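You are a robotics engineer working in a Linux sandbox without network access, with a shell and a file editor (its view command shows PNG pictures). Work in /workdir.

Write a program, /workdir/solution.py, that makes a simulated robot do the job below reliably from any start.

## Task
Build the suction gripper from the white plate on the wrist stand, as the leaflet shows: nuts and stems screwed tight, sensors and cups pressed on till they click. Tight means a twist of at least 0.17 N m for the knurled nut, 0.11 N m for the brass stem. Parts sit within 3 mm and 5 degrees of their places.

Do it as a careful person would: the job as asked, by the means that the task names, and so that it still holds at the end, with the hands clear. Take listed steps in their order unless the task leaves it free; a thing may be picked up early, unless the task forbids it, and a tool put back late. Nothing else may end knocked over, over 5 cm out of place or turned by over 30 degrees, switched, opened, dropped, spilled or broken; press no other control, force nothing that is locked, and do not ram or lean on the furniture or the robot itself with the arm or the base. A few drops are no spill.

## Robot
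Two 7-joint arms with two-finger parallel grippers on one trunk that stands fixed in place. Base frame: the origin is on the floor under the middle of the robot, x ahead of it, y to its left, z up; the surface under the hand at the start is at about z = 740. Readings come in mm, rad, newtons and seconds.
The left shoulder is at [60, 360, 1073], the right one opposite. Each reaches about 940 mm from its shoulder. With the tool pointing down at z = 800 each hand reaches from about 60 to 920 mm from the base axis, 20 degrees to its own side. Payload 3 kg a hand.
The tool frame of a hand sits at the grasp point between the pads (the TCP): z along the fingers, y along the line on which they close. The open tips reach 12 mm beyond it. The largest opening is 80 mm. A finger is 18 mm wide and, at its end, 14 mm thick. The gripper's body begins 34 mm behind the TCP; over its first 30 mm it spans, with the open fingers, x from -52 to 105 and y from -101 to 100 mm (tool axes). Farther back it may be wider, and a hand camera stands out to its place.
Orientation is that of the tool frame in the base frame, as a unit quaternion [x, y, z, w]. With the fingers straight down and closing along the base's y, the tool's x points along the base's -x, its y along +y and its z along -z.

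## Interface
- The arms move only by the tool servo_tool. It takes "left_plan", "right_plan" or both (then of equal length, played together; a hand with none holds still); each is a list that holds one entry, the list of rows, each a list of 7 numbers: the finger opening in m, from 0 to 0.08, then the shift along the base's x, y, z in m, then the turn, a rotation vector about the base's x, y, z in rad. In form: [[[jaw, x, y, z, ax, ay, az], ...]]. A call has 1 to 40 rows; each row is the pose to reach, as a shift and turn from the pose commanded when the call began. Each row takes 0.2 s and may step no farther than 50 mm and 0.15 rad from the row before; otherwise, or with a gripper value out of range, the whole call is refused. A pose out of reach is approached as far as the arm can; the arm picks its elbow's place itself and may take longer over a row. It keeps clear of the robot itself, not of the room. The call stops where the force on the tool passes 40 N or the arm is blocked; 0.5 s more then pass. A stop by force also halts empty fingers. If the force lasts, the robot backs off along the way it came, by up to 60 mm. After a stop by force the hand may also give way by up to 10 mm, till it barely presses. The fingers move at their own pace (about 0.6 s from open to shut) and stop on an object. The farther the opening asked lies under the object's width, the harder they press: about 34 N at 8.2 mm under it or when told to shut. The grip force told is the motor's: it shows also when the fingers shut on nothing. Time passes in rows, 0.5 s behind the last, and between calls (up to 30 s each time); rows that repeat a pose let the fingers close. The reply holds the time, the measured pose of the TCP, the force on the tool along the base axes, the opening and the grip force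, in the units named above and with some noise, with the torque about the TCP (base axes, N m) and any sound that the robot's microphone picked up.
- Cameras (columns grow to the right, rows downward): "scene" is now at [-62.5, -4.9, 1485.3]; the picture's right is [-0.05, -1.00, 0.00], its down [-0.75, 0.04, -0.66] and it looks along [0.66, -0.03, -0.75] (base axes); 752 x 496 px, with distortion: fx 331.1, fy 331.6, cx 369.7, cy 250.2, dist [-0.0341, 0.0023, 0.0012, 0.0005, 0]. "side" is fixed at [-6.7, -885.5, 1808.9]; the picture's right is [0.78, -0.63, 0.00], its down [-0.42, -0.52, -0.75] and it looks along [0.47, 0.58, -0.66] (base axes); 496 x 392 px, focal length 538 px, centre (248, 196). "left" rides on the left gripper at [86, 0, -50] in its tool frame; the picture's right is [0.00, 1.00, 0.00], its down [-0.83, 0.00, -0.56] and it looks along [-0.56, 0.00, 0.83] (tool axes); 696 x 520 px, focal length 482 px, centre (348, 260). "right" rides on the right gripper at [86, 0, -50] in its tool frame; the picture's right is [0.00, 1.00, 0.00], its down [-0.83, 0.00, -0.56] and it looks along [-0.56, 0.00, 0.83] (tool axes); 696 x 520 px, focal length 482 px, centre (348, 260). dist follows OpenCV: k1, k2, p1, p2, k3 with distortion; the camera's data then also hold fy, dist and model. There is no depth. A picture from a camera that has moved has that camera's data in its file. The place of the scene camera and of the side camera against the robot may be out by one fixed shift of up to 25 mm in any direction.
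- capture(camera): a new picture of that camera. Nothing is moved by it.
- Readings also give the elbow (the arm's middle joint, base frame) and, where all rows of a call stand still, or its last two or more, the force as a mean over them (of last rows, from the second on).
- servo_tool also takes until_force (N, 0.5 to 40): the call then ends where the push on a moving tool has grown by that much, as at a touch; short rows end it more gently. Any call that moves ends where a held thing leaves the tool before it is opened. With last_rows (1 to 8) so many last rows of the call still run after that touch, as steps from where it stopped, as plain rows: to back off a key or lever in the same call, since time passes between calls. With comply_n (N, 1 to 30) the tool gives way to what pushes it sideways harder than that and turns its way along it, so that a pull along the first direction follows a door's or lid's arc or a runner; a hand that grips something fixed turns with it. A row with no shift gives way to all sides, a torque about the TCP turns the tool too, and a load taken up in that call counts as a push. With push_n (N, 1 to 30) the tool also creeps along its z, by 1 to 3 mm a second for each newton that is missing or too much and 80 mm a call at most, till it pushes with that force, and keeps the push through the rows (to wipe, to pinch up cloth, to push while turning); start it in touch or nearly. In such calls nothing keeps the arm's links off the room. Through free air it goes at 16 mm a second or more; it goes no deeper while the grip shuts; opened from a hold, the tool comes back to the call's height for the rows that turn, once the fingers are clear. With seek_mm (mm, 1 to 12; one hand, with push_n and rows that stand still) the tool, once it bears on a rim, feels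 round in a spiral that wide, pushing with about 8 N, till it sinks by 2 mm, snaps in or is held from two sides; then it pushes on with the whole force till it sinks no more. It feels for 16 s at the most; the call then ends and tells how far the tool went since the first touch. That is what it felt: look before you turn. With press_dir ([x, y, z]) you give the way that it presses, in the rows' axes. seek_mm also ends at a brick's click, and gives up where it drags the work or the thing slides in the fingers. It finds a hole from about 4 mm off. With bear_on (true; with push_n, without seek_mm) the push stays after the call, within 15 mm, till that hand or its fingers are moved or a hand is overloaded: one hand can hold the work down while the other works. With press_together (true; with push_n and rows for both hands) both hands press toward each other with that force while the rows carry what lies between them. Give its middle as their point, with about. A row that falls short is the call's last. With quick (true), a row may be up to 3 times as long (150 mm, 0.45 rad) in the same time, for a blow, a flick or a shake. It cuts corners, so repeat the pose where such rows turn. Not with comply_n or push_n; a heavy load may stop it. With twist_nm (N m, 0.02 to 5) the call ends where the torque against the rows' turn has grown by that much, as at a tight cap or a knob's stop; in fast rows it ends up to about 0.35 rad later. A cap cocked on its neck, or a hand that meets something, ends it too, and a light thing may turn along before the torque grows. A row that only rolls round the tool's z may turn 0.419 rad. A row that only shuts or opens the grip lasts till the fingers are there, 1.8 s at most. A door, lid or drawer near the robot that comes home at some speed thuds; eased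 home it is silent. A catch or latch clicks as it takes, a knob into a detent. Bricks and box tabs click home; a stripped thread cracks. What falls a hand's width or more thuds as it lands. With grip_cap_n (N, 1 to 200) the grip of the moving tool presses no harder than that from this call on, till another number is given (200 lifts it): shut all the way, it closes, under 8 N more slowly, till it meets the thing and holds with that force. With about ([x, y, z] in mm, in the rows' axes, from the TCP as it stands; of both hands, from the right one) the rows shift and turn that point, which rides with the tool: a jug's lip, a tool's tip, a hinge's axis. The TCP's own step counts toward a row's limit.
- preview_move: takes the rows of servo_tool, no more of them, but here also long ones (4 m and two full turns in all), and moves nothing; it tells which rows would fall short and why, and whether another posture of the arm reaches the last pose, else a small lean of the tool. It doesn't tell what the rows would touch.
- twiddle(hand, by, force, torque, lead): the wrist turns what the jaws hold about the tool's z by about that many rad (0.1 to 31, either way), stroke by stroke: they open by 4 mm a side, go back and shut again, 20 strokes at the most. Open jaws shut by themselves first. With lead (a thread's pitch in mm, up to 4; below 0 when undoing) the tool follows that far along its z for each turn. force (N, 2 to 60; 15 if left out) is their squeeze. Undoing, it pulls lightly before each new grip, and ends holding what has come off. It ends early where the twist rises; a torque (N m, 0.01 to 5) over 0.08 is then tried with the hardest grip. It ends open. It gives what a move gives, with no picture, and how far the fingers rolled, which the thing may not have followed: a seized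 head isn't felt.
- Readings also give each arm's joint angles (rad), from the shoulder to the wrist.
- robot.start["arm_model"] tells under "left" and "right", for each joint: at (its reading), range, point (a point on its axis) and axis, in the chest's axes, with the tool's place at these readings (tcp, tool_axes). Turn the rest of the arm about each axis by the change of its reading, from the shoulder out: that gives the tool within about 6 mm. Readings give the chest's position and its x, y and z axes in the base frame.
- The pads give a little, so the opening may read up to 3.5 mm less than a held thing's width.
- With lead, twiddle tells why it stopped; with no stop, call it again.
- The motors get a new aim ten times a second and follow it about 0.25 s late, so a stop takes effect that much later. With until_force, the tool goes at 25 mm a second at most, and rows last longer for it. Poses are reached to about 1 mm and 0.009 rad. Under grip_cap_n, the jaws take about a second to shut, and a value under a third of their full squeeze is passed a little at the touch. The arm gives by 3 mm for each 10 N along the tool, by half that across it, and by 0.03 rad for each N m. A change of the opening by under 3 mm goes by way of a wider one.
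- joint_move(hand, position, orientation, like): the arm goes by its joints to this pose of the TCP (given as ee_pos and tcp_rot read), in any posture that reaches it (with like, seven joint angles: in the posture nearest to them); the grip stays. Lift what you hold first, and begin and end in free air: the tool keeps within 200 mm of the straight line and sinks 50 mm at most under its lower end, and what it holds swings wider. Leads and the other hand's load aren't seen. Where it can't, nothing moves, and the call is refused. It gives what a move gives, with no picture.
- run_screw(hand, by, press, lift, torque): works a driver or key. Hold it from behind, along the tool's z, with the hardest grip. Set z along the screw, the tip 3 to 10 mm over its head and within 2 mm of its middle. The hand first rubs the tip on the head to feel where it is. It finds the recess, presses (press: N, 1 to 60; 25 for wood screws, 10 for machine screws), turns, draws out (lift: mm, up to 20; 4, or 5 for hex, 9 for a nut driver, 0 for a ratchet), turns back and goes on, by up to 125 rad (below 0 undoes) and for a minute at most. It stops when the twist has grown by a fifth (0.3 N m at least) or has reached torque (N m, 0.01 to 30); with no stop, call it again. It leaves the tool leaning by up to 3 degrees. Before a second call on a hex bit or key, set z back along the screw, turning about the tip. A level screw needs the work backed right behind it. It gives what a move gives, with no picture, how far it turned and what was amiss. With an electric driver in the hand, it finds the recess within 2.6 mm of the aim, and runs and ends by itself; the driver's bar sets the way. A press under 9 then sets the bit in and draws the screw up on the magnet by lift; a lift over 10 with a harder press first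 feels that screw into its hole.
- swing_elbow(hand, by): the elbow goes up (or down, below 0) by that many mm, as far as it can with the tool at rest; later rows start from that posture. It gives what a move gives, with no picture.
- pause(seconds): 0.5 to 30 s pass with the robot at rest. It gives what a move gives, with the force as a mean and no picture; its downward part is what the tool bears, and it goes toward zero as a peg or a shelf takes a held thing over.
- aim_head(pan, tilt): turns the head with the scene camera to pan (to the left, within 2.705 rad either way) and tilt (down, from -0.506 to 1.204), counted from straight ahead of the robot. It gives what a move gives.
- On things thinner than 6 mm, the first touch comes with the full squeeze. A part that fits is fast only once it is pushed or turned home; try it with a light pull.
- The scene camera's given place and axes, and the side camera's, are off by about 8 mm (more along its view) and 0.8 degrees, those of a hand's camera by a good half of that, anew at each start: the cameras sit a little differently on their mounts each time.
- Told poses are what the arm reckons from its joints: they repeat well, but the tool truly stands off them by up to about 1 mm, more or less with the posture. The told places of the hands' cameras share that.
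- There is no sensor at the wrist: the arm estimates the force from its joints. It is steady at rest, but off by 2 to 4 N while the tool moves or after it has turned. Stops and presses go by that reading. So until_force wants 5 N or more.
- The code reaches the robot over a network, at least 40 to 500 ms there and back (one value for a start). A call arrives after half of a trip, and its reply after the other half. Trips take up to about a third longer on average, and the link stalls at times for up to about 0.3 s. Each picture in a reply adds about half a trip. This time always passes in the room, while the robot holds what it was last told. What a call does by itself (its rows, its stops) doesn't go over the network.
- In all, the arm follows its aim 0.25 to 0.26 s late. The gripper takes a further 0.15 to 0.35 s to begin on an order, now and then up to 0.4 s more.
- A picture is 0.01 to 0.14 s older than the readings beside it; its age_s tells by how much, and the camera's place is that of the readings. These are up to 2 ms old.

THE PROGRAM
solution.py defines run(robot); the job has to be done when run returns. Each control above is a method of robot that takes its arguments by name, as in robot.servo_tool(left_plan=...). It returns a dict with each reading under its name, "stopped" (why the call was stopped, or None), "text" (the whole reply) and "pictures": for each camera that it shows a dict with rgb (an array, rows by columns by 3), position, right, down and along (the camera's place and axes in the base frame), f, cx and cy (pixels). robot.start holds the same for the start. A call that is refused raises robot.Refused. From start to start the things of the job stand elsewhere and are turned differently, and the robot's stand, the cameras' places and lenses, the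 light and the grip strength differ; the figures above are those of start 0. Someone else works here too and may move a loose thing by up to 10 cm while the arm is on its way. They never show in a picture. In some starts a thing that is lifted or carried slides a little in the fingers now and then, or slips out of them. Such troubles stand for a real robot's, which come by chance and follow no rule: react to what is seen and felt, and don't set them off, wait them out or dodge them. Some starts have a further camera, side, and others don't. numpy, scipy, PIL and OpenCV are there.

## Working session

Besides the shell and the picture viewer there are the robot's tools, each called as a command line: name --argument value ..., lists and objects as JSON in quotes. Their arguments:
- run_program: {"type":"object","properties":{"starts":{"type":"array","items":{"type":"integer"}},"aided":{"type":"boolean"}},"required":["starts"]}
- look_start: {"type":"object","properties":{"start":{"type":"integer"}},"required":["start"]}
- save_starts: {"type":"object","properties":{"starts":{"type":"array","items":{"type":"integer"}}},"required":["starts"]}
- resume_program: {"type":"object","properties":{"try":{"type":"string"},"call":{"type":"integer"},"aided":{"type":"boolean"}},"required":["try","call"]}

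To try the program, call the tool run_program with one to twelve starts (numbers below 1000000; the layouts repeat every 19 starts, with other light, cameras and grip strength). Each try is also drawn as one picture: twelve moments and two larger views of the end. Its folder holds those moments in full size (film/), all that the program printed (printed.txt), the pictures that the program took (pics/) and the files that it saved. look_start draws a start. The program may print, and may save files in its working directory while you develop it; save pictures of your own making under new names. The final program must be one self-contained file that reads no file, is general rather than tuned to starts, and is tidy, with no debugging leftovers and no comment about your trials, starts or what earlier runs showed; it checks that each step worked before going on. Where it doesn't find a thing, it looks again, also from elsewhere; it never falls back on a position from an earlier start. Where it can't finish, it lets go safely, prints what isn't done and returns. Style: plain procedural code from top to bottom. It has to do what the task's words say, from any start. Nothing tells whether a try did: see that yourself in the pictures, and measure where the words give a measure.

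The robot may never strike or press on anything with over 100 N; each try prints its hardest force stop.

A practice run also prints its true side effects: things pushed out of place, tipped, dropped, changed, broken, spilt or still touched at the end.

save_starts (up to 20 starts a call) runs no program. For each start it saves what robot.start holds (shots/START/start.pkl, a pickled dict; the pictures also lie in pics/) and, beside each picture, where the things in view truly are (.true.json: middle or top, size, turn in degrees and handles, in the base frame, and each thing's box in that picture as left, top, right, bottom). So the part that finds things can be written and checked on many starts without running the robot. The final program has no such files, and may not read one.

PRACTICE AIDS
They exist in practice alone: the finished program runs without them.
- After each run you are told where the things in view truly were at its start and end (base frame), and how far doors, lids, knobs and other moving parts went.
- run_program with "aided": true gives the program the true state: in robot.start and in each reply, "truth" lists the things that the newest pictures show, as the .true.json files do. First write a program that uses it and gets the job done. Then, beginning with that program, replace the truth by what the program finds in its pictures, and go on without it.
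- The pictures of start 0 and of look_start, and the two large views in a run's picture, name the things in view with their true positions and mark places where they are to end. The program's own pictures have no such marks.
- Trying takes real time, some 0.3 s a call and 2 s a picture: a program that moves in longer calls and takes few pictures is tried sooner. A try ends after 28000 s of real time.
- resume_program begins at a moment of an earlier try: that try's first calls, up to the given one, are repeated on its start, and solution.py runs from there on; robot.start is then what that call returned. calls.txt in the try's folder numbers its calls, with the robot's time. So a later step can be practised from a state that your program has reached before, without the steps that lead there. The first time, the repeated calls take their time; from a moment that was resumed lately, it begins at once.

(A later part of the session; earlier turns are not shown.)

run_program --starts '[36,32,23,38,39,41,43,44]' --aided true

```text
start 36: the program ran to its end; ended at 959 s after 609 calls; force stops 1, the hardest at 40 N; side effects: none; picture: runs/018_start36/film.png
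truly, at the start (base frame, mm): spacer block middle [682.0, -478.0, 749.0], turned -139.0 degrees; white tool plate middle [567.0, -113.0, 756.0], turned -90.0 degrees; knurled nut middle [787.0, 257.0, 747.0], turned 14.0 degrees; knurled nut middle [858.0, 187.0, 747.0], turned 156.0 degrees; brass stem middle [498.0, 124.0, 757.0], turned -36.0 degrees; brass stem middle [790.0, -142.0, 749.0], turned 109.0 degrees; brass stem middle [776.0, 55.0, 757.0], turned 43.0 degrees; brass stem middle [638.0, -111.0, 757.0], turned -163.0 degrees; part sensor middle [568.0, 151.0, 762.0], turned 162.0 degrees; part sensor middle [674.0, 8.0, 762.0], turned -1.0 degrees; suction cup middle [722.0, -393.0, 755.0], turned 86.0 degrees; suction cup middle [816.0, -176.0, 755.0], turned 76.0 degrees; suction cup middle [669.0, -275.0, 755.0], turned 14.0 degrees; suction cup middle [787.0, -244.0, 755.0], turned -117.0 degrees; stem holder middle [690.0, 205.0, 748.0], turned -90.0 degrees; plate rest middle [567.0, -113.0, 746.0], turned -90.0 degrees
truly, at the end (base frame, mm): spacer block middle [711.0, -100.0, 799.0], turned -90.0 degrees; white tool plate middle [711.0, -100.0, 812.0], turned -90.0 degrees; knurled nut middle [787.0, 257.0, 747.0], turned 14.0 degrees; knurled nut middle [581.0, 216.0, 747.0], turned -136.0 degrees; brass stem middle [498.0, 124.0, 757.0], turned -36.0 degrees; brass stem middle [472.0, 252.0, 757.0], turned 10.0 degrees; brass stem middle [473.0, 54.0, 757.0], turned 42.0 degrees; brass stem middle [471.0, -107.0, 757.0], turned -134.0 degrees; part sensor middle [568.0, 151.0, 762.0], turned 162.0 degrees; part sensor middle [508.0, 198.0, 762.0], turned -1.0 degrees; suction cup middle [580.0, -379.0, 755.0], turned 81.0 degrees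; suction cup middle [473.0, -252.0, 755.0], turned 47.0 degrees; suction cup middle [470.0, -20.0, 755.0], turned 17.0 degrees; suction cup middle [526.0, 269.0, 755.0], turned -86.0 degrees; plate rest middle [496.0, -109.0, 746.0], turned -92.0 degrees; leaflet middle [998.0, -97.0, 873.0], turned -96.0 degrees
Setback with the spacer: the spacer has slipped out of the fingers
Setback with the plate: the plate has slipped out of the fingers
Setback with the plate: the plate has slipped out of the fingers
Setback with the plate: the right arm was stopped: stopped in row 1 (right hand): the force on the tool passed its limit at 40 N (the readings are from after the stop); the commanded pose is now the measured one
time 959.4 calls 609 pictures 148 setbacks 4

start 32: the program ran to its end; ended at 823 s after 463 calls; force stops 0; side effects: none; picture: runs/018_start32/film.png
truly, at the start (base frame, mm): spacer block middle [738.0, -209.0, 749.0], turned -8.0 degrees; white tool plate middle [543.0, -87.0, 756.0], turned -85.0 degrees; knurled nut middle [565.0, 195.0, 747.0], turned -5.0 degrees; knurled nut middle [805.0, 75.0, 747.0], turned 144.0 degrees; brass stem middle [561.0, 252.0, 757.0], turned 104.0 degrees; brass stem middle [766.0, 386.0, 757.0], turned 121.0 degrees; brass stem middle [862.0, 198.0, 757.0], turned -172.0 degrees; brass stem middle [602.0, 150.0, 757.0], turned -2.0 degrees; part sensor middle [742.0, 113.0, 762.0], turned 65.0 degrees; part sensor middle [807.0, 165.0, 762.0], turned 141.0 degrees; suction cup middle [828.0, -107.0, 755.0], turned -42.0 degrees; suction cup middle [512.0, -387.0, 755.0], turned -50.0 degrees; suction cup middle [631.0, -314.0, 755.0], turned 30.0 degrees; suction cup middle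 [821.0, -352.0, 755.0], turned -143.0 degrees; plate rest middle [543.0, -87.0, 746.0], turned -85.0 degrees; stem holder middle [690.0, 255.0, 748.0], turned -90.0 degrees
truly, at the end (base frame, mm): spacer block middle [710.0, -50.0, 799.0], turned 90.0 degrees; white tool plate middle [710.0, -50.0, 812.0], turned -90.0 degrees; knurled nut middle [565.0, 195.0, 747.0], turned -5.0 degrees; knurled nut middle [491.0, 179.0, 747.0], turned 143.0 degrees; brass stem middle [561.0, 252.0, 757.0], turned 104.0 degrees; brass stem middle [766.0, 386.0, 757.0], turned 121.0 degrees; brass stem middle [475.0, 231.0, 757.0], turned -138.0 degrees; brass stem middle [545.0, 143.0, 757.0], turned -2.0 degrees; part sensor middle [509.0, 90.0, 762.0], turned 6.0 degrees; part sensor middle [807.0, 165.0, 762.0], turned 141.0 degrees; suction cup middle [473.0, -162.0, 755.0], turned -42.0 degrees; suction cup middle [512.0, -387.0, 755.0], turned -50.0 degrees; suction cup middle [631.0, -314.0, 755.0], turned 30.0 degrees; suction cup middle [821.0, -352.0, 755.0], turned -143.0 degrees; plate rest middle [504.0, -75.0, 746.0], turned -88.0 degrees; leaflet middle [977.0, -68.0, 873.0], turned -93.0 degrees
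Setback with the spacer: the spacer has slipped out of the fingers
Setback with the plate: the plate has slipped out of the fingers
Setback with the plate: the plate has slipped out of the fingers
time 823.2 calls 463 pictures 121 setbacks 3

start 23: the program ran to its end; ended at 1260 s after 663 calls; force stops 0; side effects: none; picture: runs/018_start23/film.png
truly, at the start (base frame, mm): spacer block middle [613.0, -165.0, 749.0], turned 94.0 degrees; white tool plate middle [513.0, -77.0, 756.0], turned -90.0 degrees; knurled nut middle [436.0, 158.0, 747.0], turned -151.0 degrees; knurled nut middle [530.0, 152.0, 747.0], turned -77.0 degrees; brass stem middle [873.0, 232.0, 757.0], turned 23.0 degrees; brass stem middle [726.0, 461.0, 757.0], turned 123.0 degrees; brass stem middle [523.0, 380.0, 757.0], turned 27.0 degrees; brass stem middle [692.0, 108.0, 757.0], turned -147.0 degrees; part sensor middle [724.0, 242.0, 748.0], turned -103.0 degrees; part sensor middle [443.0, 208.0, 762.0], turned 142.0 degrees; suction cup middle [697.0, -166.0, 755.0], turned 74.0 degrees; suction cup middle [763.0, -49.0, 755.0], turned -8.0 degrees; suction cup middle [639.0, -296.0, 755.0], turned -75.0 degrees; suction cup middle [734.0, -338.0, 755.0], turned -126.0 degrees; plate rest middle [513.0, -77.0, 746.0], turned -90.0 degrees; stem holder middle [646.0, 314.0, 748.0], turned -102.0 degrees
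truly, at the end (base frame, mm): spacer block middle [660.0, 0.0, 799.0], turned -89.0 degrees; white tool plate middle [660.0, 1.0, 812.0], turned -90.0 degrees; knurled nut middle [436.0, 158.0, 747.0], turned -151.0 degrees; knurled nut middle [436.0, 72.0, 747.0], turned -136.0 degrees; brass stem middle [453.0, 271.0, 757.0], turned -7.0 degrees; brass stem middle [523.0, 380.0, 757.0], turned 27.0 degrees; brass stem middle [430.0, -37.0, 757.0], turned -178.0 degrees; part sensor middle [454.0, -252.0, 762.0], turned 131.0 degrees; part sensor middle [443.0, 208.0, 762.0], turned 142.0 degrees; suction cup middle [525.0, 253.0, 755.0], turned 15.0 degrees; suction cup middle [423.0, -145.0, 755.0], turned 0.0 degrees; suction cup middle [639.0, -296.0, 755.0], turned -75.0 degrees; suction cup middle [734.0, -338.0, 755.0], turned -126.0 degrees; leaflet middle [917.0, -24.0, 873.0], turned -86.0 degrees; plate rest middle [442.0, -77.0, 746.0], turned -90.0 degrees; stem holder middle [646.0, 314.0, 748.0], turned -102.0 degrees
Setback with the spacer: the spacer has slipped out of the fingers
Setback with the plate: the plate has slipped out of the fingers
Setback with the plate: the nut has slipped out of the fingers
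Setback with the plate: the left arm fell short
Setback with the plate: the plate has slipped out of the fingers
time 1259.2 calls 663 pictures 162 setbacks 5

start 38: the program ran to its end; ended at 958 s after 470 calls; force stops 0; side effects: none; picture: runs/018_start38/film.png
truly, at the start (base frame, mm): spacer block middle [708.0, -378.0, 749.0], turned -37.0 degrees; white tool plate middle [520.0, -100.0, 756.0], turned -90.0 degrees; knurled nut middle [554.0, 322.0, 747.0], turned 35.0 degrees; knurled nut middle [431.0, -103.0, 747.0], turned 70.0 degrees; brass stem middle [588.0, 64.0, 757.0], turned 93.0 degrees; brass stem middle [731.0, 91.0, 757.0], turned -7.0 degrees; brass stem middle [443.0, 230.0, 757.0], turned 15.0 degrees; brass stem middle [769.0, -49.0, 757.0], turned -20.0 degrees; part sensor middle [750.0, -91.0, 762.0], turned -29.0 degrees; part sensor middle [734.0, 355.0, 762.0], turned -154.0 degrees; suction cup middle [644.0, -272.0, 755.0], turned -127.0 degrees; suction cup middle [514.0, -337.0, 755.0], turned 83.0 degrees; suction cup middle [754.0, -199.0, 755.0], turned -4.0 degrees; suction cup middle [796.0, -464.0, 755.0], turned -170.0 degrees; stem holder middle [640.0, 205.0, 748.0], turned -90.0 degrees; plate rest middle [520.0, -100.0, 746.0], turned -90.0 degrees
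truly, at the end (base frame, mm): spacer block middle [661.0, -99.0, 799.0], turned 90.0 degrees; white tool plate middle [661.0, -99.0, 812.0], turned -90.0 degrees; knurled nut middle [554.0, 322.0, 747.0], turned 35.0 degrees; knurled nut middle [428.0, -55.0, 747.0], turned 80.0 degrees; brass stem middle [453.0, 144.0, 757.0], turned 92.0 degrees; brass stem middle [525.0, 162.0, 757.0], turned -7.0 degrees; brass stem middle [443.0, 230.0, 757.0], turned 15.0 degrees; brass stem middle [526.0, 234.0, 757.0], turned -51.0 degrees; part sensor middle [454.0, 73.0, 762.0], turned -30.0 degrees; part sensor middle [734.0, 355.0, 762.0], turned -154.0 degrees; suction cup middle [436.0, -253.0, 755.0], turned -128.0 degrees; suction cup middle [514.0, -337.0, 755.0], turned 83.0 degrees; suction cup middle [754.0, -199.0, 755.0], turned -4.0 degrees; suction cup middle [796.0, -464.0, 755.0], turned -170.0 degrees; plate rest middle [447.0, -97.0, 746.0], turned -91.0 degrees; leaflet middle [932.0, -143.0, 873.0], turned -79.0 degrees
Setback with the spacer: the spacer has slipped out of the fingers
Setback with the plate: the plate has slipped out of the fingers
Setback with the plate: the right arm fell short
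Setback with the plate: the plate has slipped out of the fingers
time 957.4 calls 470 pictures 127 setbacks 4

start 39: the program ran to its end; ended at 991 s after 608 calls; force stops 0; side effects: vg stem1 on the floor; picture: runs/018_start39/film.png
truly, at the start (base frame, mm): spacer block middle [547.0, -375.0, 749.0], turned 38.0 degrees; white tool plate middle [535.0, -11.0, 756.0], turned -92.0 degrees; knurled nut middle [538.0, 268.0, 747.0], turned -14.0 degrees; knurled nut middle [426.0, -14.0, 747.0], turned 38.0 degrees; brass stem middle [439.0, 214.0, 757.0], turned 124.0 degrees; brass stem middle [762.0, -86.0, 757.0], turned 149.0 degrees; brass stem middle [628.0, 70.0, 757.0], turned -129.0 degrees; brass stem middle [534.0, 228.0, 757.0], turned -172.0 degrees; part sensor middle [772.0, 207.0, 762.0], turned 68.0 degrees; part sensor middle [736.0, 87.0, 762.0], turned 129.0 degrees; suction cup middle [747.0, -305.0, 755.0], turned -69.0 degrees; suction cup middle [751.0, -159.0, 755.0], turned 49.0 degrees; suction cup middle [439.0, -266.0, 755.0], turned 171.0 degrees; suction cup middle [768.0, -432.0, 755.0], turned 79.0 degrees; plate rest middle [535.0, -11.0, 746.0], turned -92.0 degrees; stem holder middle [640.0, 255.0, 748.0], turned -90.0 degrees
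truly, at the end (base frame, mm): spacer block middle [660.0, -50.0, 799.0], turned 91.0 degrees; white tool plate middle [660.0, -50.0, 812.0], turned -90.0 degrees; knurled nut middle [538.0, 268.0, 747.0], turned -14.0 degrees; knurled nut middle [424.0, -3.0, 747.0], turned 49.0 degrees; brass stem middle [439.0, 214.0, 757.0], turned 124.0 degrees; brass stem middle [869.0, -999.0, 9.0], turned -91.0 degrees; brass stem middle [425.0, 71.0, 757.0], turned -131.0 degrees; brass stem middle [534.0, 228.0, 757.0], turned -172.0 degrees; part sensor middle [772.0, 207.0, 762.0], turned 68.0 degrees; part sensor middle [454.0, 144.0, 762.0], turned 129.0 degrees; suction cup middle [747.0, -305.0, 755.0], turned -69.0 degrees; suction cup middle [436.0, -162.0, 755.0], turned 49.0 degrees; suction cup middle [439.0, -266.0, 755.0], turned 171.0 degrees; suction cup middle [768.0, -432.0, 755.0], turned 79.0 degrees; plate rest middle [445.0, -17.0, 746.0], turned -86.0 degrees; leaflet middle [931.0, -18.0, 873.0], turned -81.0 degrees
Setback with the spacer: the stem has slipped out of the fingers
Setback with the spacer: the stem is no longer where it was
Setback with the spacer: the stem has slipped out of the fingers
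Setback with the spacer: the spacer has slipped out of the fingers
Setback with the plate: the plate has slipped out of the fingers
Setback with the plate: the plate has slipped out of the fingers
time 990.9 calls 608 pictures 196 setbacks 6

start 41: the program ran to its end; ended at 694 s after 458 calls; force stops 0; side effects: none; picture: runs/018_start41/film.png
truly, at the start (base frame, mm): spacer block middle [672.0, -233.0, 749.0], turned 38.0 degrees; white tool plate middle [539.0, 37.0, 756.0], turned -95.0 degrees; knurled nut middle [466.0, 311.0, 747.0], turned 112.0 degrees; knurled nut middle [669.0, 235.0, 747.0], turned 51.0 degrees; brass stem middle [483.0, 421.0, 757.0], turned -59.0 degrees; brass stem middle [632.0, 170.0, 757.0], turned -126.0 degrees; brass stem middle [827.0, 336.0, 757.0], turned 158.0 degrees; brass stem middle [545.0, 295.0, 757.0], turned 167.0 degrees; part sensor middle [747.0, 181.0, 762.0], turned 96.0 degrees; part sensor middle [497.0, 255.0, 762.0], turned -100.0 degrees; suction cup middle [773.0, 93.0, 755.0], turned -163.0 degrees; suction cup middle [425.0, -41.0, 755.0], turned -28.0 degrees; suction cup middle [802.0, -303.0, 755.0], turned 88.0 degrees; suction cup middle [728.0, -108.0, 755.0], turned 111.0 degrees; stem holder middle [640.0, 355.0, 748.0], turned -90.0 degrees; plate rest middle [539.0, 37.0, 746.0], turned -95.0 degrees
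truly, at the end (base frame, mm): spacer block middle [660.0, 50.0, 799.0], turned 90.0 degrees; white tool plate middle [661.0, 50.0, 812.0], turned -90.0 degrees; knurled nut middle [466.0, 311.0, 747.0], turned 112.0 degrees; knurled nut middle [454.0, 108.0, 747.0], turned 47.0 degrees; brass stem middle [483.0, 421.0, 757.0], turned -59.0 degrees; brass stem middle [490.0, -215.0, 757.0], turned -126.0 degrees; brass stem middle [827.0, 336.0, 757.0], turned 158.0 degrees; brass stem middle [545.0, 295.0, 757.0], turned 167.0 degrees; part sensor middle [454.0, 180.0, 762.0], turned 96.0 degrees; part sensor middle [497.0, 255.0, 762.0], turned -100.0 degrees; suction cup middle [436.0, -126.0, 755.0], turned -162.0 degrees; suction cup middle [425.0, -41.0, 755.0], turned -28.0 degrees; suction cup middle [802.0, -303.0, 755.0], turned 88.0 degrees; suction cup middle [562.0, -217.0, 755.0], turned 112.0 degrees; plate rest middle [541.0, 37.0, 746.0], turned -95.0 degrees; leaflet middle [930.0, -37.0, 873.0], turned -95.0 degrees
Setback with the spacer: the spacer has slipped out of the fingers
Setback with the plate: the plate has slipped out of the fingers
Setback with the plate: the plate has slipped out of the fingers
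time 693.5 calls 458 pictures 121 setbacks 3

start 43: the program ran to its end; ended at 647 s after 430 calls; force stops 0; side effects: none; picture: runs/018_start43/film.png
truly, at the start (base frame, mm): spacer block middle [496.0, -415.0, 749.0], turned 108.0 degrees; white tool plate middle [538.0, -89.0, 756.0], turned -95.0 degrees; knurled nut middle [620.0, 121.0, 747.0], turned 94.0 degrees; knurled nut middle [513.0, 292.0, 747.0], turned -140.0 degrees; brass stem middle [841.0, 268.0, 757.0], turned 105.0 degrees; brass stem middle [453.0, 79.0, 757.0], turned 152.0 degrees; brass stem middle [441.0, 283.0, 757.0], turned 148.0 degrees; brass stem middle [746.0, 224.0, 757.0], turned 119.0 degrees; part sensor middle [483.0, 207.0, 762.0], turned -89.0 degrees; part sensor middle [773.0, 43.0, 762.0], turned 80.0 degrees; suction cup middle [419.0, -152.0, 755.0], turned 59.0 degrees; suction cup middle [714.0, -156.0, 755.0], turned 126.0 degrees; suction cup middle [602.0, -322.0, 755.0], turned 12.0 degrees; suction cup middle [746.0, -6.0, 755.0], turned 17.0 degrees; stem holder middle [640.0, 255.0, 748.0], turned -90.0 degrees; plate rest middle [538.0, -89.0, 746.0], turned -95.0 degrees
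truly, at the end (base frame, mm): spacer block middle [660.0, -50.0, 799.0], turned -90.0 degrees; white tool plate middle [660.0, -50.0, 812.0], turned -90.0 degrees; knurled nut middle [527.0, 161.0, 747.0], turned 123.0 degrees; knurled nut middle [513.0, 292.0, 747.0], turned -140.0 degrees; brass stem middle [454.0, 143.0, 757.0], turned 98.0 degrees; brass stem middle [453.0, 79.0, 757.0], turned 152.0 degrees; brass stem middle [441.0, 283.0, 757.0], turned 148.0 degrees; brass stem middle [746.0, 224.0, 757.0], turned 119.0 degrees; part sensor middle [483.0, 207.0, 762.0], turned -89.0 degrees; part sensor middle [489.0, 107.0, 762.0], turned 79.0 degrees; suction cup middle [419.0, -152.0, 755.0], turned 59.0 degrees; suction cup middle [455.0, 0.0, 755.0], turned 124.0 degrees; suction cup middle [602.0, -322.0, 755.0], turned 12.0 degrees; suction cup middle [428.0, -237.0, 755.0], turned 31.0 degrees; plate rest middle [528.0, -86.0, 746.0], turned -100.0 degrees; leaflet middle [918.0, -73.0, 873.0], turned -88.0 degrees
Setback with the spacer: the spacer has slipped out of the fingers
Setback with the plate: the plate has slipped out of the fingers
Setback with the plate: the plate has slipped out of the fingers
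time 646.8 calls 430 pictures 115 setbacks 3

start 44: the program ran to its end; ended at 1609 s after 1024 calls; force stops 0; side effects: none; picture: runs/018_start44/film.png
truly, at the start (base frame, mm): spacer block middle [472.0, -256.0, 749.0], turned 37.0 degrees; white tool plate middle [546.0, 60.0, 756.0], turned -81.0 degrees; knurled nut middle [427.0, 304.0, 747.0], turned 46.0 degrees; knurled nut middle [664.0, 157.0, 747.0], turned -54.0 degrees; brass stem middle [534.0, 335.0, 757.0], turned 11.0 degrees; brass stem middle [452.0, 40.0, 757.0], turned -132.0 degrees; brass stem middle [730.0, 337.0, 757.0], turned 88.0 degrees; brass stem middle [725.0, 167.0, 757.0], turned 30.0 degrees; part sensor middle [633.0, 212.0, 762.0], turned -68.0 degrees; part sensor middle [704.0, 238.0, 762.0], turned 28.0 degrees; suction cup middle [788.0, 89.0, 755.0], turned -161.0 degrees; suction cup middle [686.0, -146.0, 755.0], turned 148.0 degrees; suction cup middle [607.0, -296.0, 755.0], turned 14.0 degrees; suction cup middle [447.0, -150.0, 755.0], turned 160.0 degrees; stem holder middle [640.0, 355.0, 748.0], turned -90.0 degrees; plate rest middle [546.0, 60.0, 746.0], turned -81.0 degrees
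truly, at the end (base frame, mm): spacer block middle [660.0, 50.0, 799.0], turned 90.0 degrees; white tool plate middle [487.0, 29.0, 744.0], turned -84.0 degrees; knurled nut middle [427.0, 304.0, 747.0], turned 46.0 degrees; knurled nut middle [525.0, -179.0, 747.0], turned -53.0 degrees; brass stem middle [534.0, 335.0, 757.0], turned 11.0 degrees; brass stem middle [402.0, 105.0, 757.0], turned -129.0 degrees; brass stem middle [730.0, 337.0, 757.0], turned 88.0 degrees; brass stem middle [433.0, 179.0, 757.0], turned 33.0 degrees; part sensor middle [472.0, -234.0, 762.0], turned -68.0 degrees; part sensor middle [397.0, -22.0, 748.0], turned 96.0 degrees; suction cup middle [598.0, -197.0, 755.0], turned -161.0 degrees; suction cup middle [527.0, -251.0, 755.0], turned 86.0 degrees; suction cup middle [607.0, -296.0, 755.0], turned 14.0 degrees; suction cup middle [447.0, -150.0, 755.0], turned 160.0 degrees; plate rest middle [421.0, 55.0, 746.0], turned -84.0 degrees
Setback with the spacer: the spacer has slipped out of the fingers
Setback with the plate: the plate has slipped out of the fingers
Setback with the plate: the plate has slipped out of the fingers
Setback with the plate: the stem is no longer where it was
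Setback with the plate: the sensor next to the cup is no longer where it was
Setback with the plate: the stem is no longer where it was
Setback with the plate: the fingers did not get round the sensor
Setback with the plate: the fingers did not get round the sensor
Setback with the plate: the fingers did not get round the sensor
time 1608.7 calls 1024 pictures 239 setbacks 9
```

```bash
cd /workdir/dev; cat ev.sh tr.sh; bash ev.sh 018_start36 0 2000 | cut -c1-260 | tail -60
```

```text
# ev.sh run from to : events only
W=${W:-150} bash tr.sh $1 $2 $3 | grep "GRASP\|PUT\|DRAW\|SETBACK\|PRACTICE\|STEP\|GONE\|EXTRA" | sed 's/ load .*opening/ open/; s/run>fit_part>//; s/\([0-9][0-9][0-9]\)\.[0-9]*/\1/g; s/ [0-9]*s p/ p/'
# tr.sh run from to : compact trace between call numbers
awk -v a=$2 -v b=$3 '/^\[/{n=substr($1,2)+0; if(n>=a&&n<=b)print}' /workdir/runs/$1/trace.txt | grep -v -e 'every row is in reach' -e AWKWARD ${4:+-e "$4"} | sed -e 's/  */ /g; s/array//g; s/the force on the tool changed by as much as was asked/touch/; s/; the commanded.*//; s/ {} / /; s/\[ /[/g; s/ \]/]/g; s/send right/R/; s/send left/L/' | cut -c1-${W:-210}
[43 p20] STEP ('spacer', 0) cpu 16
[55 p22] GRASP left sensor(674,7.9,739 y0.0 t0 s0.85) [674 7.88 771 -1.05 0.] open 15.1
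[60 p23] PUT left sensor(508,197,740 y0.0 t0 s0.85) [508 197 771 -1.05 0.]
[74 p25] GRASP right cup(669,-273,739 y-0.0 t0 s0.94) [669 -273 764 0.26 0.] open 35.0
[79 p26] PUT right cup(489,-180,740 y0.0 t0 s0.94) [490 -180 764 0.26 -0.]
[95 p28] GRASP right cup(787,-243,739 y-0.0 t0 s0.95) [786 -243 764 0.52 0.] open 35.3
[100 p29] PUT right cup(489,-52.9,740 y0.4 t0 s0.95) [489 -53.6 765 0.53 -0.]
[116 p31] GRASP left stem(776,54.8,740 y41.6 t0 s0.79) [776 54.77 762 -0.32 0.22] open 18.2
[121 p32] PUT left stem(473,53.6,740 y42.8 t0 s0.79) [472 54.2 762 -0.32 0.22]
[136 p34] GRASP left nut(858,187,739 y0.0 t0 s0.84) [858 187 755 -0.26 0.22] open 23.0
[141 p35] PUT left nut(581,216,740 y60.2 t0 s0.84) [579 215 755 0.79 0.22]
[156 p37] GRASP right cup(815,-175,740 y-0.0 t0 s0.85) [815 -175 765 2.62 -0.22] open 35.3
[161 p38] PUT right cup(472,-251,740 y-29.9 t0 s0.85) [472 -251 764 2.09 -0.22]
[175 p40] GRASP right stem(639,-110,739 y16.2 t0 s0.78) [639 -110 761 0.02 0.22] open 20.2
[180 p41] PUT right stem(473,-107,740 y40.9 t0 s0.78) [472 -108 761 0.54 0.22]
[195 p43] GRASP right stem(773,-146,749 y18.6 t90 s0.73) [790 -140 758 0.32 -0.11] open 20.4
[200 p44] PUT right stem(488,230,750 y167 t90 s0.73) [471 234 758 2.94 -0.11]
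[217 p46] GRASP left stem(490,230,749 y169 t90 s0.64) [469 234 756 -0.18 0.44] open 20.7
[222 p47] PUT left stem(584,-7.0,760 y-124 t0 s0.64) [588 -1.84 779 0.87 -1.13]
[238 p49] GRASP left stem(584,-7.6,759 y-108 t0 s0.67) [584 -7.6 781 -0.85 0.] open 18.2
[243 p50] PUT left stem(472,251,740 y-106 t0 s0.67) [472 251 761 -0.85 0.]
[260 p54] GRASP right spacer(681,-476,739 y41.3 t0 s0.79) [681 -476 754 0.72 0.] open 47.9
[262 p54] PRACTICE DROP spacer 5 9 [689 -378 865] bring_over>bring_over>travel>move
[263 p54] SETBACK the spacer has slipped out of the fingers @ bring_over>bring_over>travel>move>send>send
[294 p68] STEP ('spacer', 0) cpu 104
[306 p70] GRASP right cup(725,-388,740 y0.0 t0 s0.82) [725 -388 764 0.79 0.] open 35.0
[311 p71] PUT right cup(579,-378,740 y-0.0 t0 s0.82) [579 -378 764 0.79 0.]
[327 p75] GRASP right spacer(679,-431,739 y37.6 t0 s0.78) [678 -431 754 0.66 0.] open 47.9
[339 p78] STEP ('plate', 0) cpu 108
[353 p82] GRASP right plate(566,-112,752 y90.1 t0 s0.92) [566 -112 761 1.57 0.] open 55.7
[355 p82] PRACTICE DROP plate 0 4 [566 -113 859] bring_over>bring_over>travel>move
[356 p82] SETBACK the plate has slipped out of the fingers @ bring_over>bring_over>travel>move>send>send
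[387 p96] STEP ('plate', 0) cpu 119
[402 p100] GRASP right plate(566,-111,752 y90.0 t0 s0.92) [566 -111 761 1.57 0.] open 55.7
[404 p100] PRACTICE DROP plate 9 13 [710 -99.3 858] bring_over>bring_over>travel>move
[405 p100] SETBACK the plate has slipped out of the fingers @ bring_over>bring_over>travel>move>send>send
[436 p114] STEP ('plate', 0) cpu 131
[438 p114] DRAW OUT right plate(638,-100,752 y91.2 t0 s0.74) [639 -190 761 1.59 0.] 70.0 21.0
[441 p114] SETBACK the right arm was stopped: stopped in row 1 (right hand): the force on the tool passed its limit at 40 N (the readings are fro
[468 p126] STEP ('plate', 0) cpu 143
[469 p126] DRAW OUT left plate(623,-100,740 y88.3 t0 s0.81) [627 9.34 754 -1.6 0.] 70.0 22.0
[473 p126] PUT left plate(604,-99.6,740 y88.5 t0 s0.81) [607 10.04 754 -1.6 0.]
[486 p128] GRASP left cup(490,-53.0,740 y-0.0 t0 s0.92) [490 -52.96 765 -1.05 0.] open 36.4
[491 p129] PUT left cup(526,269,740 y30.1 t0 s0.92) [525 270 764 -0.52 -0.]
[494 p129] DRAW OUT left plate(604,-99.6,740 y88.5 t0 s0.81) [607 10.39 754 -1.6 0.] 70.0 22.0
[498 p129] PUT left plate(584,-99.6,740 y88.6 t0 s0.81) [587 10.95 755 -1.6 0.]
[512 p131] GRASP left cup(490,-180,740 y-0.0 t0 s0.62) [490 -180 765 -1.05 0.] open 35.0
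[517 p132] PUT left cup(489,-54.8,740 y-0.2 t0 s0.62) [489 -54.4 765 -1.05 0.]
[530 p134] GRASP left cup(489,-55.4,740 y-0.2 t0 s0.78) [489 -55.35 765 -1.05 0.] open 35.0
[535 p135] PUT left cup(471,-18.6,740 y0.3 t0 s0.78) [472 -18.4 765 -1.05 -0.]
[548 p137] GRASP left stem(472,-109,739 y45.8 t0 s0.70) [472 -109 761 -1.29 0.] open 18.2
[553 p138] PUT left stem(490,-162,740 y46.7 t0 s0.70) [490 -162 761 -1.29 0.]
[566 p140] GRASP left stem(490,-162,739 y45.2 t0 s0.68) [490 -162 761 -1.31 0.] open 18.2
[571 p141] PUT left stem(471,-108,740 y44.9 t0 s0.68) [472 -108 761 -1.3 -0.]
[575 p141] DRAW OUT right plate(584,-99.6,740 y88.6 t0 s0.81) [582 -169 754 1.55 0.] 70.0 17.0
[579 p141] PUT right plate(565,-98.7,740 y88.6 t0 s0.81) [562 -168 755 1.55 0.]
[597 p145] GRASP right plate(564,-98.5,740 y88.5 t0 s0.81) [560 -98.37 754 1.54 0.] open 55.7
[609 p148] STEP ('nut', -26) cpu 170
```

```bash
cd /workdir/dev; bash ev.sh 018_start39 0 2000 | cut -c1-260 | head -70
```

```text
[43 p20] STEP ('spacer', 0) cpu 16
[55 p22] GRASP left stem(628,69.5,739 y-7.2 t0 s0.75) [628 69.48 761 -2.22 0.] open 18.5
[60 p23] PUT left stem(436,71.6,740 y-7.1 t0 s0.75) [436 71.97 761 -2.22 -0.]
[75 p25] GRASP left sensor(736,86.2,739 y-0.0 t0 s0.86) [736 86.2 771 -0.26 0.] open 15.2
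[80 p26] PUT left sensor(454,143,740 y-0.1 t0 s0.86) [454 143 771 -0.26 0.]
[96 p28] GRASP right stem(762,-86.1,739 y29.4 t0 s0.76) [762 -86.13 761 0.51 0.] open 18.5
[97 p28] SETBACK the stem has slipped out of the fingers @ make_room>shift>pick_up>move>send>send
[124 p40] STEP ('spacer', 0) cpu 43
[133 p42] SETBACK the stem is no longer where it was @ make_room>shift>inspect
[160 p54] STEP ('spacer', 0) cpu 57
[173 p56] GRASP right cup(751,-159,740 y0.0 t0 s0.94) [751 -159 765 1.31 0.] open 36.3
[178 p57] PUT right cup(435,-161,740 y0.0 t0 s0.94) [435 -161 765 1.31 0.]
[193 p59] GRASP right stem(738,-92.4,749 y-68.0 t90 s0.74) [747 -107 754 1.95 0.] open 20.7
[198 p60] PUT right stem(470,-74.1,750 y173 t90 s0.74) [454 -72.09 754 -0.14 0.]
[213 p62] GRASP right stem(470,-73.7,750 y170 t90 s0.62) [450 -70.51 756 -0.16 0.44] open 20.9
[215 p62] SETBACK the stem has slipped out of the fingers @ make_room>shift>put_down>travel>move>send>send
[268 p86] STEP ('spacer', 0) cpu 101
[284 p90] GRASP right spacer(546,-375,739 y37.3 t0 s0.80) [546 -375 754 0.65 0.] open 47.7
[286 p90] PRACTICE DROP spacer 6 10 [584 -266 865] bring_over>bring_over>travel>move
[287 p90] SETBACK the spacer has slipped out of the fingers @ bring_over>bring_over>travel>move>send>send
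[343 p116] STEP ('spacer', 0) cpu 137
[357 p120] GRASP right spacer(566,-309,739 y47.3 t0 s0.78) [566 -309 754 0.82 0.] open 47.7
[369 p123] STEP ('plate', 0) cpu 139
[383 p127] GRASP right plate(534,-10.7,751 y87.7 t0 s0.86) [530 -10.5 760 1.53 0.] open 55.9
[385 p127] PRACTICE DROP plate 2 6 [568 -22. 859] bring_over>bring_over>travel>move
[386 p127] SETBACK the plate has slipped out of the fingers @ bring_over>bring_over>travel>move>send>send
[442 p153] STEP ('plate', 0) cpu 165
[456 p157] GRASP right plate(529,-10.8,751 y87.6 t0 s0.85) [529 -10.82 760 1.53 0.] open 55.9
[458 p157] PRACTICE DROP plate 9 12 [660 -49.7 858] bring_over>bring_over>travel>move
[459 p157] SETBACK the plate has slipped out of the fingers @ bring_over>bring_over>travel>move>send>send
[516 p183] STEP ('plate', 0) cpu 200
[517 p183] DRAW OUT right plate(592,-45.8,740 y94.8 t0 s0.72) [600 -145 754 1.66 0.] 70.0 20.0
[521 p183] PUT right plate(572,-47.4,740 y94.7 t0 s0.72) [580 -147 755 1.65 0.]
[524 p183] DRAW OUT right plate(572,-47.4,740 y94.7 t0 s0.72) [579 -137 754 1.65 0.] 70.0 18.0
[528 p183] PUT right plate(551,-47.5,740 y94.7 t0 s0.72) [559 -138 755 1.65 0.]
[543 p185] GRASP right nut(426,-13.9,739 y0.0 t0 s0.77) [425 -13.94 754 0.79 0.] open 22.2
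[548 p186] PUT right nut(436,-71.7,740 y-0.0 t0 s0.77) [436 -71.4 754 0.79 -0.]
[561 p188] GRASP right nut(436,-71.4,739 y-0.0 t0 s0.79) [436 -71.43 754 0.52 0.] open 23.8
[566 p189] PUT right nut(454,-0.3,740 y-0.0 t0 s0.79) [454 0.1 754 0.52 -0.]
[569 p189] DRAW OUT right plate(551,-47.5,740 y94.7 t0 s0.72) [545 22.29 754 1.65 0.] 70.0 14.0
[573 p189] PUT right plate(531,-48.8,740 y94.2 t0 s0.72) [525 20.67 755 1.65 0.]
[576 p189] DRAW OUT right plate(531,-48.8,740 y94.2 t0 s0.72) [527 1.1 754 1.64 0.] 70.0 10.0
[580 p189] PUT right plate(511,-50.0,740 y94.3 t0 s0.72) [507 -0.25 755 1.64 0.]
[596 p193] GRASP right plate(511,-50.5,739 y94.1 t0 s0.72) [511 -50.53 754 1.64 0.] open 55.9
[608 p196] STEP ('nut', -26) cpu 214
```

```bash
cd /workdir/dev; W=260 bash tr.sh 018_start39 90 98; echo; W=260 bash tr.sh 018_start39 124 134; echo; W=260 bash tr.sh 018_start39 205 218
```

```text
[90 144s p27] R 3 [762.3 -86.8 811.4] off [-0.01 -0.47 0.6] 0.004 F [-0.7 2.9 0.9] Tz 0.0 open 33.0 0.1 q [0.1 1. 0.4 -0.4 0.1] 
[91 144s p28] INSPECT right stem(762.3,-87.3,740.0 y27.5 t0 s0.76) -> stem(762.4,-86.1,739.8 y29.4 t0 s0.76) last view 0.71 [0.07 -0.06 -0.]
[93 144s p28] PLAN ('right', 'stem(762.4,-86.1,739.8 y29.4 t0 s0.76)', ([762.42, -86.13, 761.8 , 0.51, 0.]), ([436. , -162. , 762. , 0.51, 0.]))
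[94 148s p28] R 2 [762.8 -85.7 798.6] off [-0.38 -0.43 -0.8] 0.002 F [0.2 1.8 1.4] Tz 0.1 open 33.0 0.2 q [0.1 1.1 0.4 -0.5 0.1] 
[95 150s p28] R 2 {'until_force': 12} [762.4 -86. 761.9] off [0.02 -0.13 -0.1] 0.002 F [-1.3 1. 0.9] Tz -0.02 open 33.0 0.0 q [0.1 1.1 0.4 -0.5 0.1] 
[96 151s p28] R 1 {'grip_cap_n': 200} [762.4 -86. 761.9] off [0.02 -0.09 -0.07] 0.002 F [-1.3 0.8 0.8] Tz -0.08 open 18.5 26.0 q [0.1 1.1 0.4 -0.5 0.1] 
[96 151s p28] GRASP right stem(762.4,-86.1,739.8 y29.4 t0 s0.76) [762.42 -86.13 761.8 0.51 0.] load [0. -0. 22.1] opening 18.5
[97 152s p28] R 4 [762.4 -86.3 817.2] off [0.02 0.17 -0.4] 0.003 F [0.1 0.1 0.8] Tz -0.22 open 0.0 20.1 q [0.1 1. 0.4 -0.4 0.1] 
[97 152s p28] SETBACK the stem has slipped out of the fingers @ run>fit_part>make_room>shift>pick_up>move>send>send
[98 154s p28] R 1 [762.3 -86.1 817.] off [0.12 -0.08 -0.08] 0.002 F [0.1 -0.1 0.4] Tz -0.2 open 7.9 0.1 q [0.1 1. 0.4 -0.4 0.1] 

[124 188s p40] SURVEY stand(660.1,-50.3,740.0 y89.8 t0 s0.90) rest(535.2,-11.1,740.0 y87.8 t0 s0.00) plate(535.4,-11.1,752.0 y87.8 t0 s0.85) holder(640.3,254.5,740.0 y90.1 t0 s0.89) leaflet(934.1,-18.2,740.0 y98.4 t0 s0.84) spacer(546.6,-376.2,740.0 y37.4 t0 s
[124 188s p40] STEP ('spacer', 0) cpu 43
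[125 203s p40] L 14 [380.2 559.3 1040.3] off [-0.2 0.7 -0.3] 0.007 F [-0.1 -1.3 -1.2] Tz 0.03 open 80.1 0.1 q [0.6 -0.9 -1. -0.8 0.1] 
[127 203s p40] PLAN ('right', 'stem(739.3,-93.0,749.5 y-68.1 t90 s0.73)', ([746.92, -111.97, 756.89, 1.95, 0.44]), ([510.32, -63.86, 780.48, 2.48, -1.13]))
[129 209s p40] R 21 [751. -122.5 873.5] off [-0.11 0.63 -0.05] 0.003 F [1.4 0.7 -0.7] Tz 0.21 open 32.8 0.1 q [0.1 0.8 0.2 0.4 -1.9] 
[132 211s p41] R 5 [754.9 -132. 802.4] off [-0.05 0.26 -0.27] 0.003 F [2.1 -0.2 -0.5] Tz 0.26 open 32.8 0.1 q [0.1 1. 0.2 0.4 -2.] 
[133 211s p42] INSPECT right stem(739.3,-93.0,749.5 y-68.1 t90 s0.73) -> stem(737.4,-93.5,749.2 y-65.0 t90 s0.39) last view 0.18 [1.65 -3.84 -0.]
[133 211s p42] SETBACK the stem is no longer where it was @ run>fit_part>make_room>shift>inspect
[134 213s p42] R 1 [754.9 -131.8 802.7] off [-0.04 -0.02 -0.49] 0.002 F [2.3 -0.2 -0.5] Tz 0.23 open 32.8 0.0 q [0.1 1. 0.2 0.4 -2.] 

[207 321s p61] R 5 [429.4 -69.4 802.2] off [0.27 0.23 -0.07] 0.007 F [-0.3 -0.9 -0.3] Tz 0.25 open 32.6 0.1 q [1.5 0.5 -0.9 -0.9 1.8] 
[208 321s p62] INSPECT right stem(470.9,-74.1,750.0 y173.1 t90 s0.74) -> stem(470.9,-73.7,750.1 y170.9 t90 s0.62) last view 0.32 [0.83 -0.5 -0.]
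[210 321s p62] PLAN ('right', 'stem(470.9,-73.7,750.1 y170.9 t90 s0.62)', ([450.92, -70.51, 756.89, -0.16, 0.44]), ([518.41, -191.4 , 780.19, -0.16, -1.13]))
[211 324s p62] R 2 [435.4 -67.9 788.6] off [0.38 -0.18 0.86] 0.005 F [0.4 -1.2 -0.3] Tz 0.17 open 32.6 0.1 q [1.5 0.6 -0.8 -0.8 1.7] 
[212 326s p62] R 2 {'until_force': 12} [451. -70.1 756.6] off [-0.08 -0.41 0.29] 0.005 F [-1.7 -0.3 2.6] Tz -0.16 open 32.6 0.0 q [1.4 0.7 -0.8 -0.7 1.7] 
[213 327s p62] R 1 {'grip_cap_n': 200} [450.9 -70.1 756.6] off [0.04 -0.28 0.2] 0.003 F [-1.3 -0.5 1.9] Tz -0.15 open 20.9 26.1 q [1.4 0.7 -0.8 -0.7 1.7] 
[213 327s p62] GRASP right stem(470.9,-73.7,750.1 y170.9 t90 s0.62) [450.92 -70.51 756.89 -0.16 0.44] load [-15.47 -0. 14.5] opening 20.9
[214 329s p62] R 6 [427.8 -67.1 806.4] off [-0.02 0.3 0.25] 0.009 F [-0.4 1.1 -1.3] Tz -0.19 open 20.9 26.2 q [1.6 0.5 -0.9 -0.7 1.7] 
[215 331s p62] R 15 [452.3 -98.8 810.] off [66.11 -92.6 0.19] 1.183 F [1. 0.3 -2.3] Tz -0.13 open 0.0 20.1 q [0.6 0.3 -0. -0.1 0.8] ['heard: thud, thud', 'stopped in row 7 (right hand): the held thing left the tool']
[215 331s p62] SETBACK the stem has slipped out of the fingers @ run>fit_part>make_room>shift>put_down>travel>move>send>send
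[216 332s p62] R 1 [450.7 -97.5 810.2] off [1.6 -1.3 -0.2] 0.003 F [0.8 1.3 -1.1] Tz -0.19 open 7.9 0.0 q [0.6 0.3 -0. -0.1 0.8] 
[217 335s p62] R 3 {'until_force': 30} [448.4 -97.3 865.3] off [-0.46 0.23 -0.17] 0.002 F [-0.9 2. 1.9] Tz -0.04 open 7.9 0.2 q [0.6 0.1 -0. -0.1 0.8] 
[218 339s p62] R 16 [444.3 -420.2 1099.3] off [0.7 0.2 0.7] 0.004 F [0.1 2.5 -1.8] Tz 0.0 open 79.9 0.1 q [0.4 -0.4 -0.5 -0.2 0.] 
```

```bash
cd /workdir/dev; bash ev.sh 018_start44 380 2000 | cut -c1-200
```

```text
[401 p96] STEP ('plate', 0) cpu 113
[402 p96] DRAW OUT left plate(591,51.1,752 y90.0 t0 s0.73) [591 141 761 -1.57 0.] 70.0 18.0
[406 p96] PUT left plate(572,50.8,752 y90.0 t0 s0.73) [571 140 761 -1.57 0.]
[409 p96] DRAW OUT left plate(572,50.8,752 y90.0 t0 s0.73) [572 140 761 -1.57 0.] 70.0 18.0
[413 p96] PUT left plate(553,50.6,752 y90.0 t0 s0.73) [552 140 761 -1.57 0.]
[426 p98] GRASP left stem(438,107,739 y-7.4 t0 s0.78) [438 107 761 -0.13 0.] open 18.4
[431 p99] PUT left stem(435,36.0,740 y-7.5 t0 s0.78) [436 35.5 761 -0.13 -0.]
[444 p101] GRASP left stem(434,35.4,739 y-8.1 t0 s0.75) [434 35.44 761 -1.19 0.] open 18.4
[449 p102] PUT left stem(454,107,740 y-7.9 t0 s0.75) [454 107 762 -1.19 0.]
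[452 p102] DRAW OUT left plate(553,50.6,752 y90.0 t0 s0.73) [553 130 761 -1.57 0.] 70.0 16.0
[456 p102] PUT left plate(533,49.9,752 y90.1 t0 s0.73) [533 130 761 -1.57 -0.]
[478 p108] GRASP left plate(533,51.3,750 y90.8 t0 s0.73) [529 51.32 759 -1.56 0.] open 56.1
[480 p108] PRACTICE DROP plate 3 7 [585 51. 859] bring_over>bring_over>travel>move
[481 p108] SETBACK the plate has slipped out of the fingers @ bring_over>bring_over>travel>move>send>send
[512 p122] STEP ('plate', 0) cpu 141
[523 p124] GRASP right cup(485,-90.8,749 y-16.7 t66 s0.70) [505 -96.85 758 2.85 0.44] open 36.1
[528 p125] PUT right cup(490,-89.8,740 y-166 t0 s0.70) [490 -90.06 762 0.23 -0.72]
[541 p127] GRASP right stem(453,108,739 y-8.6 t0 s0.80) [453 108 761 0.9 0.] open 18.4
[546 p128] PUT right stem(436,71.6,740 y-8.6 t0 s0.80) [436 71.88 761 0.9 0.]
[559 p130] GRASP right stem(436,72.0,739 y-9.1 t0 s0.76) [436 71.97 761 0.89 0.] open 18.4
[564 p131] PUT right stem(472,108,740 y-8.1 t0 s0.76) [471 108 765 0.89 -0.]
[567 p131] DRAW OUT right plate(560,38.5,740 y96.8 t0 s0.81) [550 117 754 1.69 0.] 70.0 16.0
[571 p131] PUT right plate(540,36.2,740 y96.8 t0 s0.81) [530 115 755 1.69 0.]
[584 p133] GRASP right sensor(452,-35.0,739 y-0.0 t0 s0.87) [452 -34.97 771 1.31 0.] open 15.1
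[589 p134] PUT right sensor(436,54.5,740 y-0.5 t0 s0.87) [436 54.5 772 1.31 -0.]
[602 p136] GRASP right sensor(435,54.1,740 y-0.5 t0 s0.83) [435 54.09 772 0.78 0.] open 15.1
[607 p137] PUT right sensor(436,-18.0,740 y-0.4 t0 s0.83) [436 -18.03 771 0.78 -0.]
[610 p137] DRAW OUT right plate(540,36.2,740 y96.8 t0 s0.81) [527 145 754 1.69 0.] 70.0 22.0
[614 p137] PUT right plate(520,33.5,740 y96.9 t0 s0.81) [507 142 755 1.69 0.]
[627 p139] GRASP right cup(490,-89.5,740 y-166 t0 s0.89) [490 -89.48 765 0.23 0.] open 36.1
[632 p140] PUT right cup(454,-72.0,740 y-107 t0 s0.89) [453 -71.1 765 1.28 -0.]
[641 p142] SETBACK the stem is no longer where it was @ make_room>shift>inspect
[669 p154] STEP ('plate', 0) cpu 189
[682 p156] GRASP left sensor(438,-19.8,740 y-0.0 t0 s0.84) [438 -19.78 772 -0.79 0.] open 15.1
[687 p157] PUT left sensor(418,17.7,740 y-0.1 t0 s0.84) [418 18. 772 -0.79 0.]
[702 p159] GRASP left sensor(418,17.4,740 y-0.1 t0 s0.82) [418 17.43 772 -0.79 0.] open 15.1
[707 p160] PUT left sensor(454,-18.0,740 y0.3 t0 s0.82) [454 -17.9 776 -0.79 0.]
[722 p162] GRASP left stem(452,102,740 y-10.6 t0 s0.61) [452 101 762 -0.19 0.] open 18.8
[727 p163] PUT left stem(417,72.5,740 y-29.4 t0 s0.61) [418 72.03 761 -0.18 0.]
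[743 p165] GRASP left stem(415,72.5,740 y-13.0 t0 s0.75) [415 72.49 762 -0.23 0.] open 18.4
[748 p166] PUT left stem(436,107,740 y-12.3 t0 s0.75) [436 107 762 -0.22 -0.]
[758 p168] GONE sensor(454,-18.0,740 y0.3 t0 s0.82)
[758 p168] SETBACK the sensor next to the cup is no longer where it was @ make_room>shift>inspect
[788 p180] STEP ('plate', 0) cpu 231
[799 p182] GRASP right sensor(448,-15.5,748 y164 t90 s0.60) [412 -5.55 757 -0.27 0.44] open 14.5
[804 p183] PUT right sensor(419,0.9,740 y-75.4 t0 s0.60) [415 8.66 776 1.82 -1.13]
[819 p185] GRASP right sensor(418,0.8,740 y-75.4 t0 s0.86) [418 0.77 772 0.78 0.] open 15.1
[824 p186] PUT right sensor(455,-17.3,740 y-74.9 t0 s0.86) [454 -17.5 776 0.79 -0.]
[837 p188] GRASP right stem(433,110,739 y-13.2 t0 s0.78) [433 110 761 0.82 0.] open 18.4
[842 p189] PUT right stem(418,72.1,740 y-13.2 t0 s0.78) [418 72. 761 0.82 0.]
[855 p191] GRASP right cup(453,-71.7,740 y-0.0 t0 s0.66) [453 -71.67 765 0.79 0.] open 35.2
[860 p192] PUT right cup(525,-250,740 y-29.9 t0 s0.66) [525 -250 765 0.26 -0.]
[873 p194] GRASP right stem(418,71.7,740 y-13.6 t0 s0.81) [418 71.72 762 0.81 0.] open 18.4
[878 p195] PUT right stem(435,108,740 y-7.3 t0 s0.81) [435 108 761 0.81 -0.]
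[881 p195] DRAW OUT right plate(522,32.8,740 y96.3 t0 s0.83) [533 -66.64 754 1.68 0.] 70.0 20.0
[885 p195] PUT right plate(504,30.6,740 y96.0 t0 s0.83) [514 -68.86 754 1.68 0.]
[888 p195] DRAW OUT right plate(504,30.6,740 y96.0 t0 s0.83) [514 -68.82 754 1.68 0.] 70.0 20.0
[892 p195] PUT right plate(484,28.2,740 y95.9 t0 s0.83) [494 -71. 755 1.68 -0.]
[901 p197] SETBACK the stem is no longer where it was @ make_room>shift>inspect
[928 p209] STEP ('plate', 0) cpu 273
[940 p211] SETBACK the fingers did not get round the sensor @ make_room>shift>pick_up
[969 p223] STEP ('plate', 0) cpu 287
[982 p225] SETBACK the fingers did not get round the sensor @ make_room>shift>pick_up
[1011 p237] STEP ('plate', 0) cpu 304
[1024 p239] SETBACK the fingers did not get round the sensor @ make_room>shift>pick_up
```

```bash
cd /workdir/runs; for d in 01[0-8]_*; do [ -f $d/trace.txt ] && awk -v d=$d '/PRACTICE DROP/{p=1} /SETBACK/{ if(!p && ($0 ~ /slipped|slid/)) print d, $1, $2, $6, $8, $NF; p=0}' $d/trace.txt; done | sed 's/run>fit_part>//; s/>send>send//; s/>move>send//' | cut -c1-140
```

```text
011_start13 [186 276s nut slid last):
012_start13 [57 98s sensor slipped run
012_start13 [206 312s spacer slipped last):
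012_start13 [308 443s nut slipped ^^^^^^
012_start9 [187 332s spacer slipped ^^^
014_start17 [118 208s stem slipped make_room>shift>put_down>travel
014_start17 [160 276s stem slipped make_room>shift>put_down>travel
014_start17 [238 401s stem slipped make_room>shift>pick_up
014_start17 [573 922s nut slipped fetch>shift>put_down>travel
014_start9 [605 1110s stem slipped insert
015_start28 [75 131s sensor slipped make_room>shift>put_down>travel
015_start28 [263 426s sensor slipped make_room>shift>put_down>travel
015_start28 [339 545s sensor slipped make_room>shift>put_down>travel
015_start28 [916 1500s sensor slipped bring_over
016_start23 [688 1324s cup slipped bring_over>travel
017_start31 [821 1184s cup slipped make_room>shift><genexpr>>draw_out>move
017_start32 [685 1181s sensor slipped make_room>shift><genexpr>>draw_out>move
017_start37 [382 653s spacer slid bring_over
017_start37 [437 752s spacer slipped fetch>pick_up>move
018_start23 [326 648s nut slipped make_room>shift>pick_up>move
018_start39 [97 152s stem slipped make_room>shift>pick_up>move
018_start39 [215 331s stem slipped make_room>shift>put_down>travel>move
```

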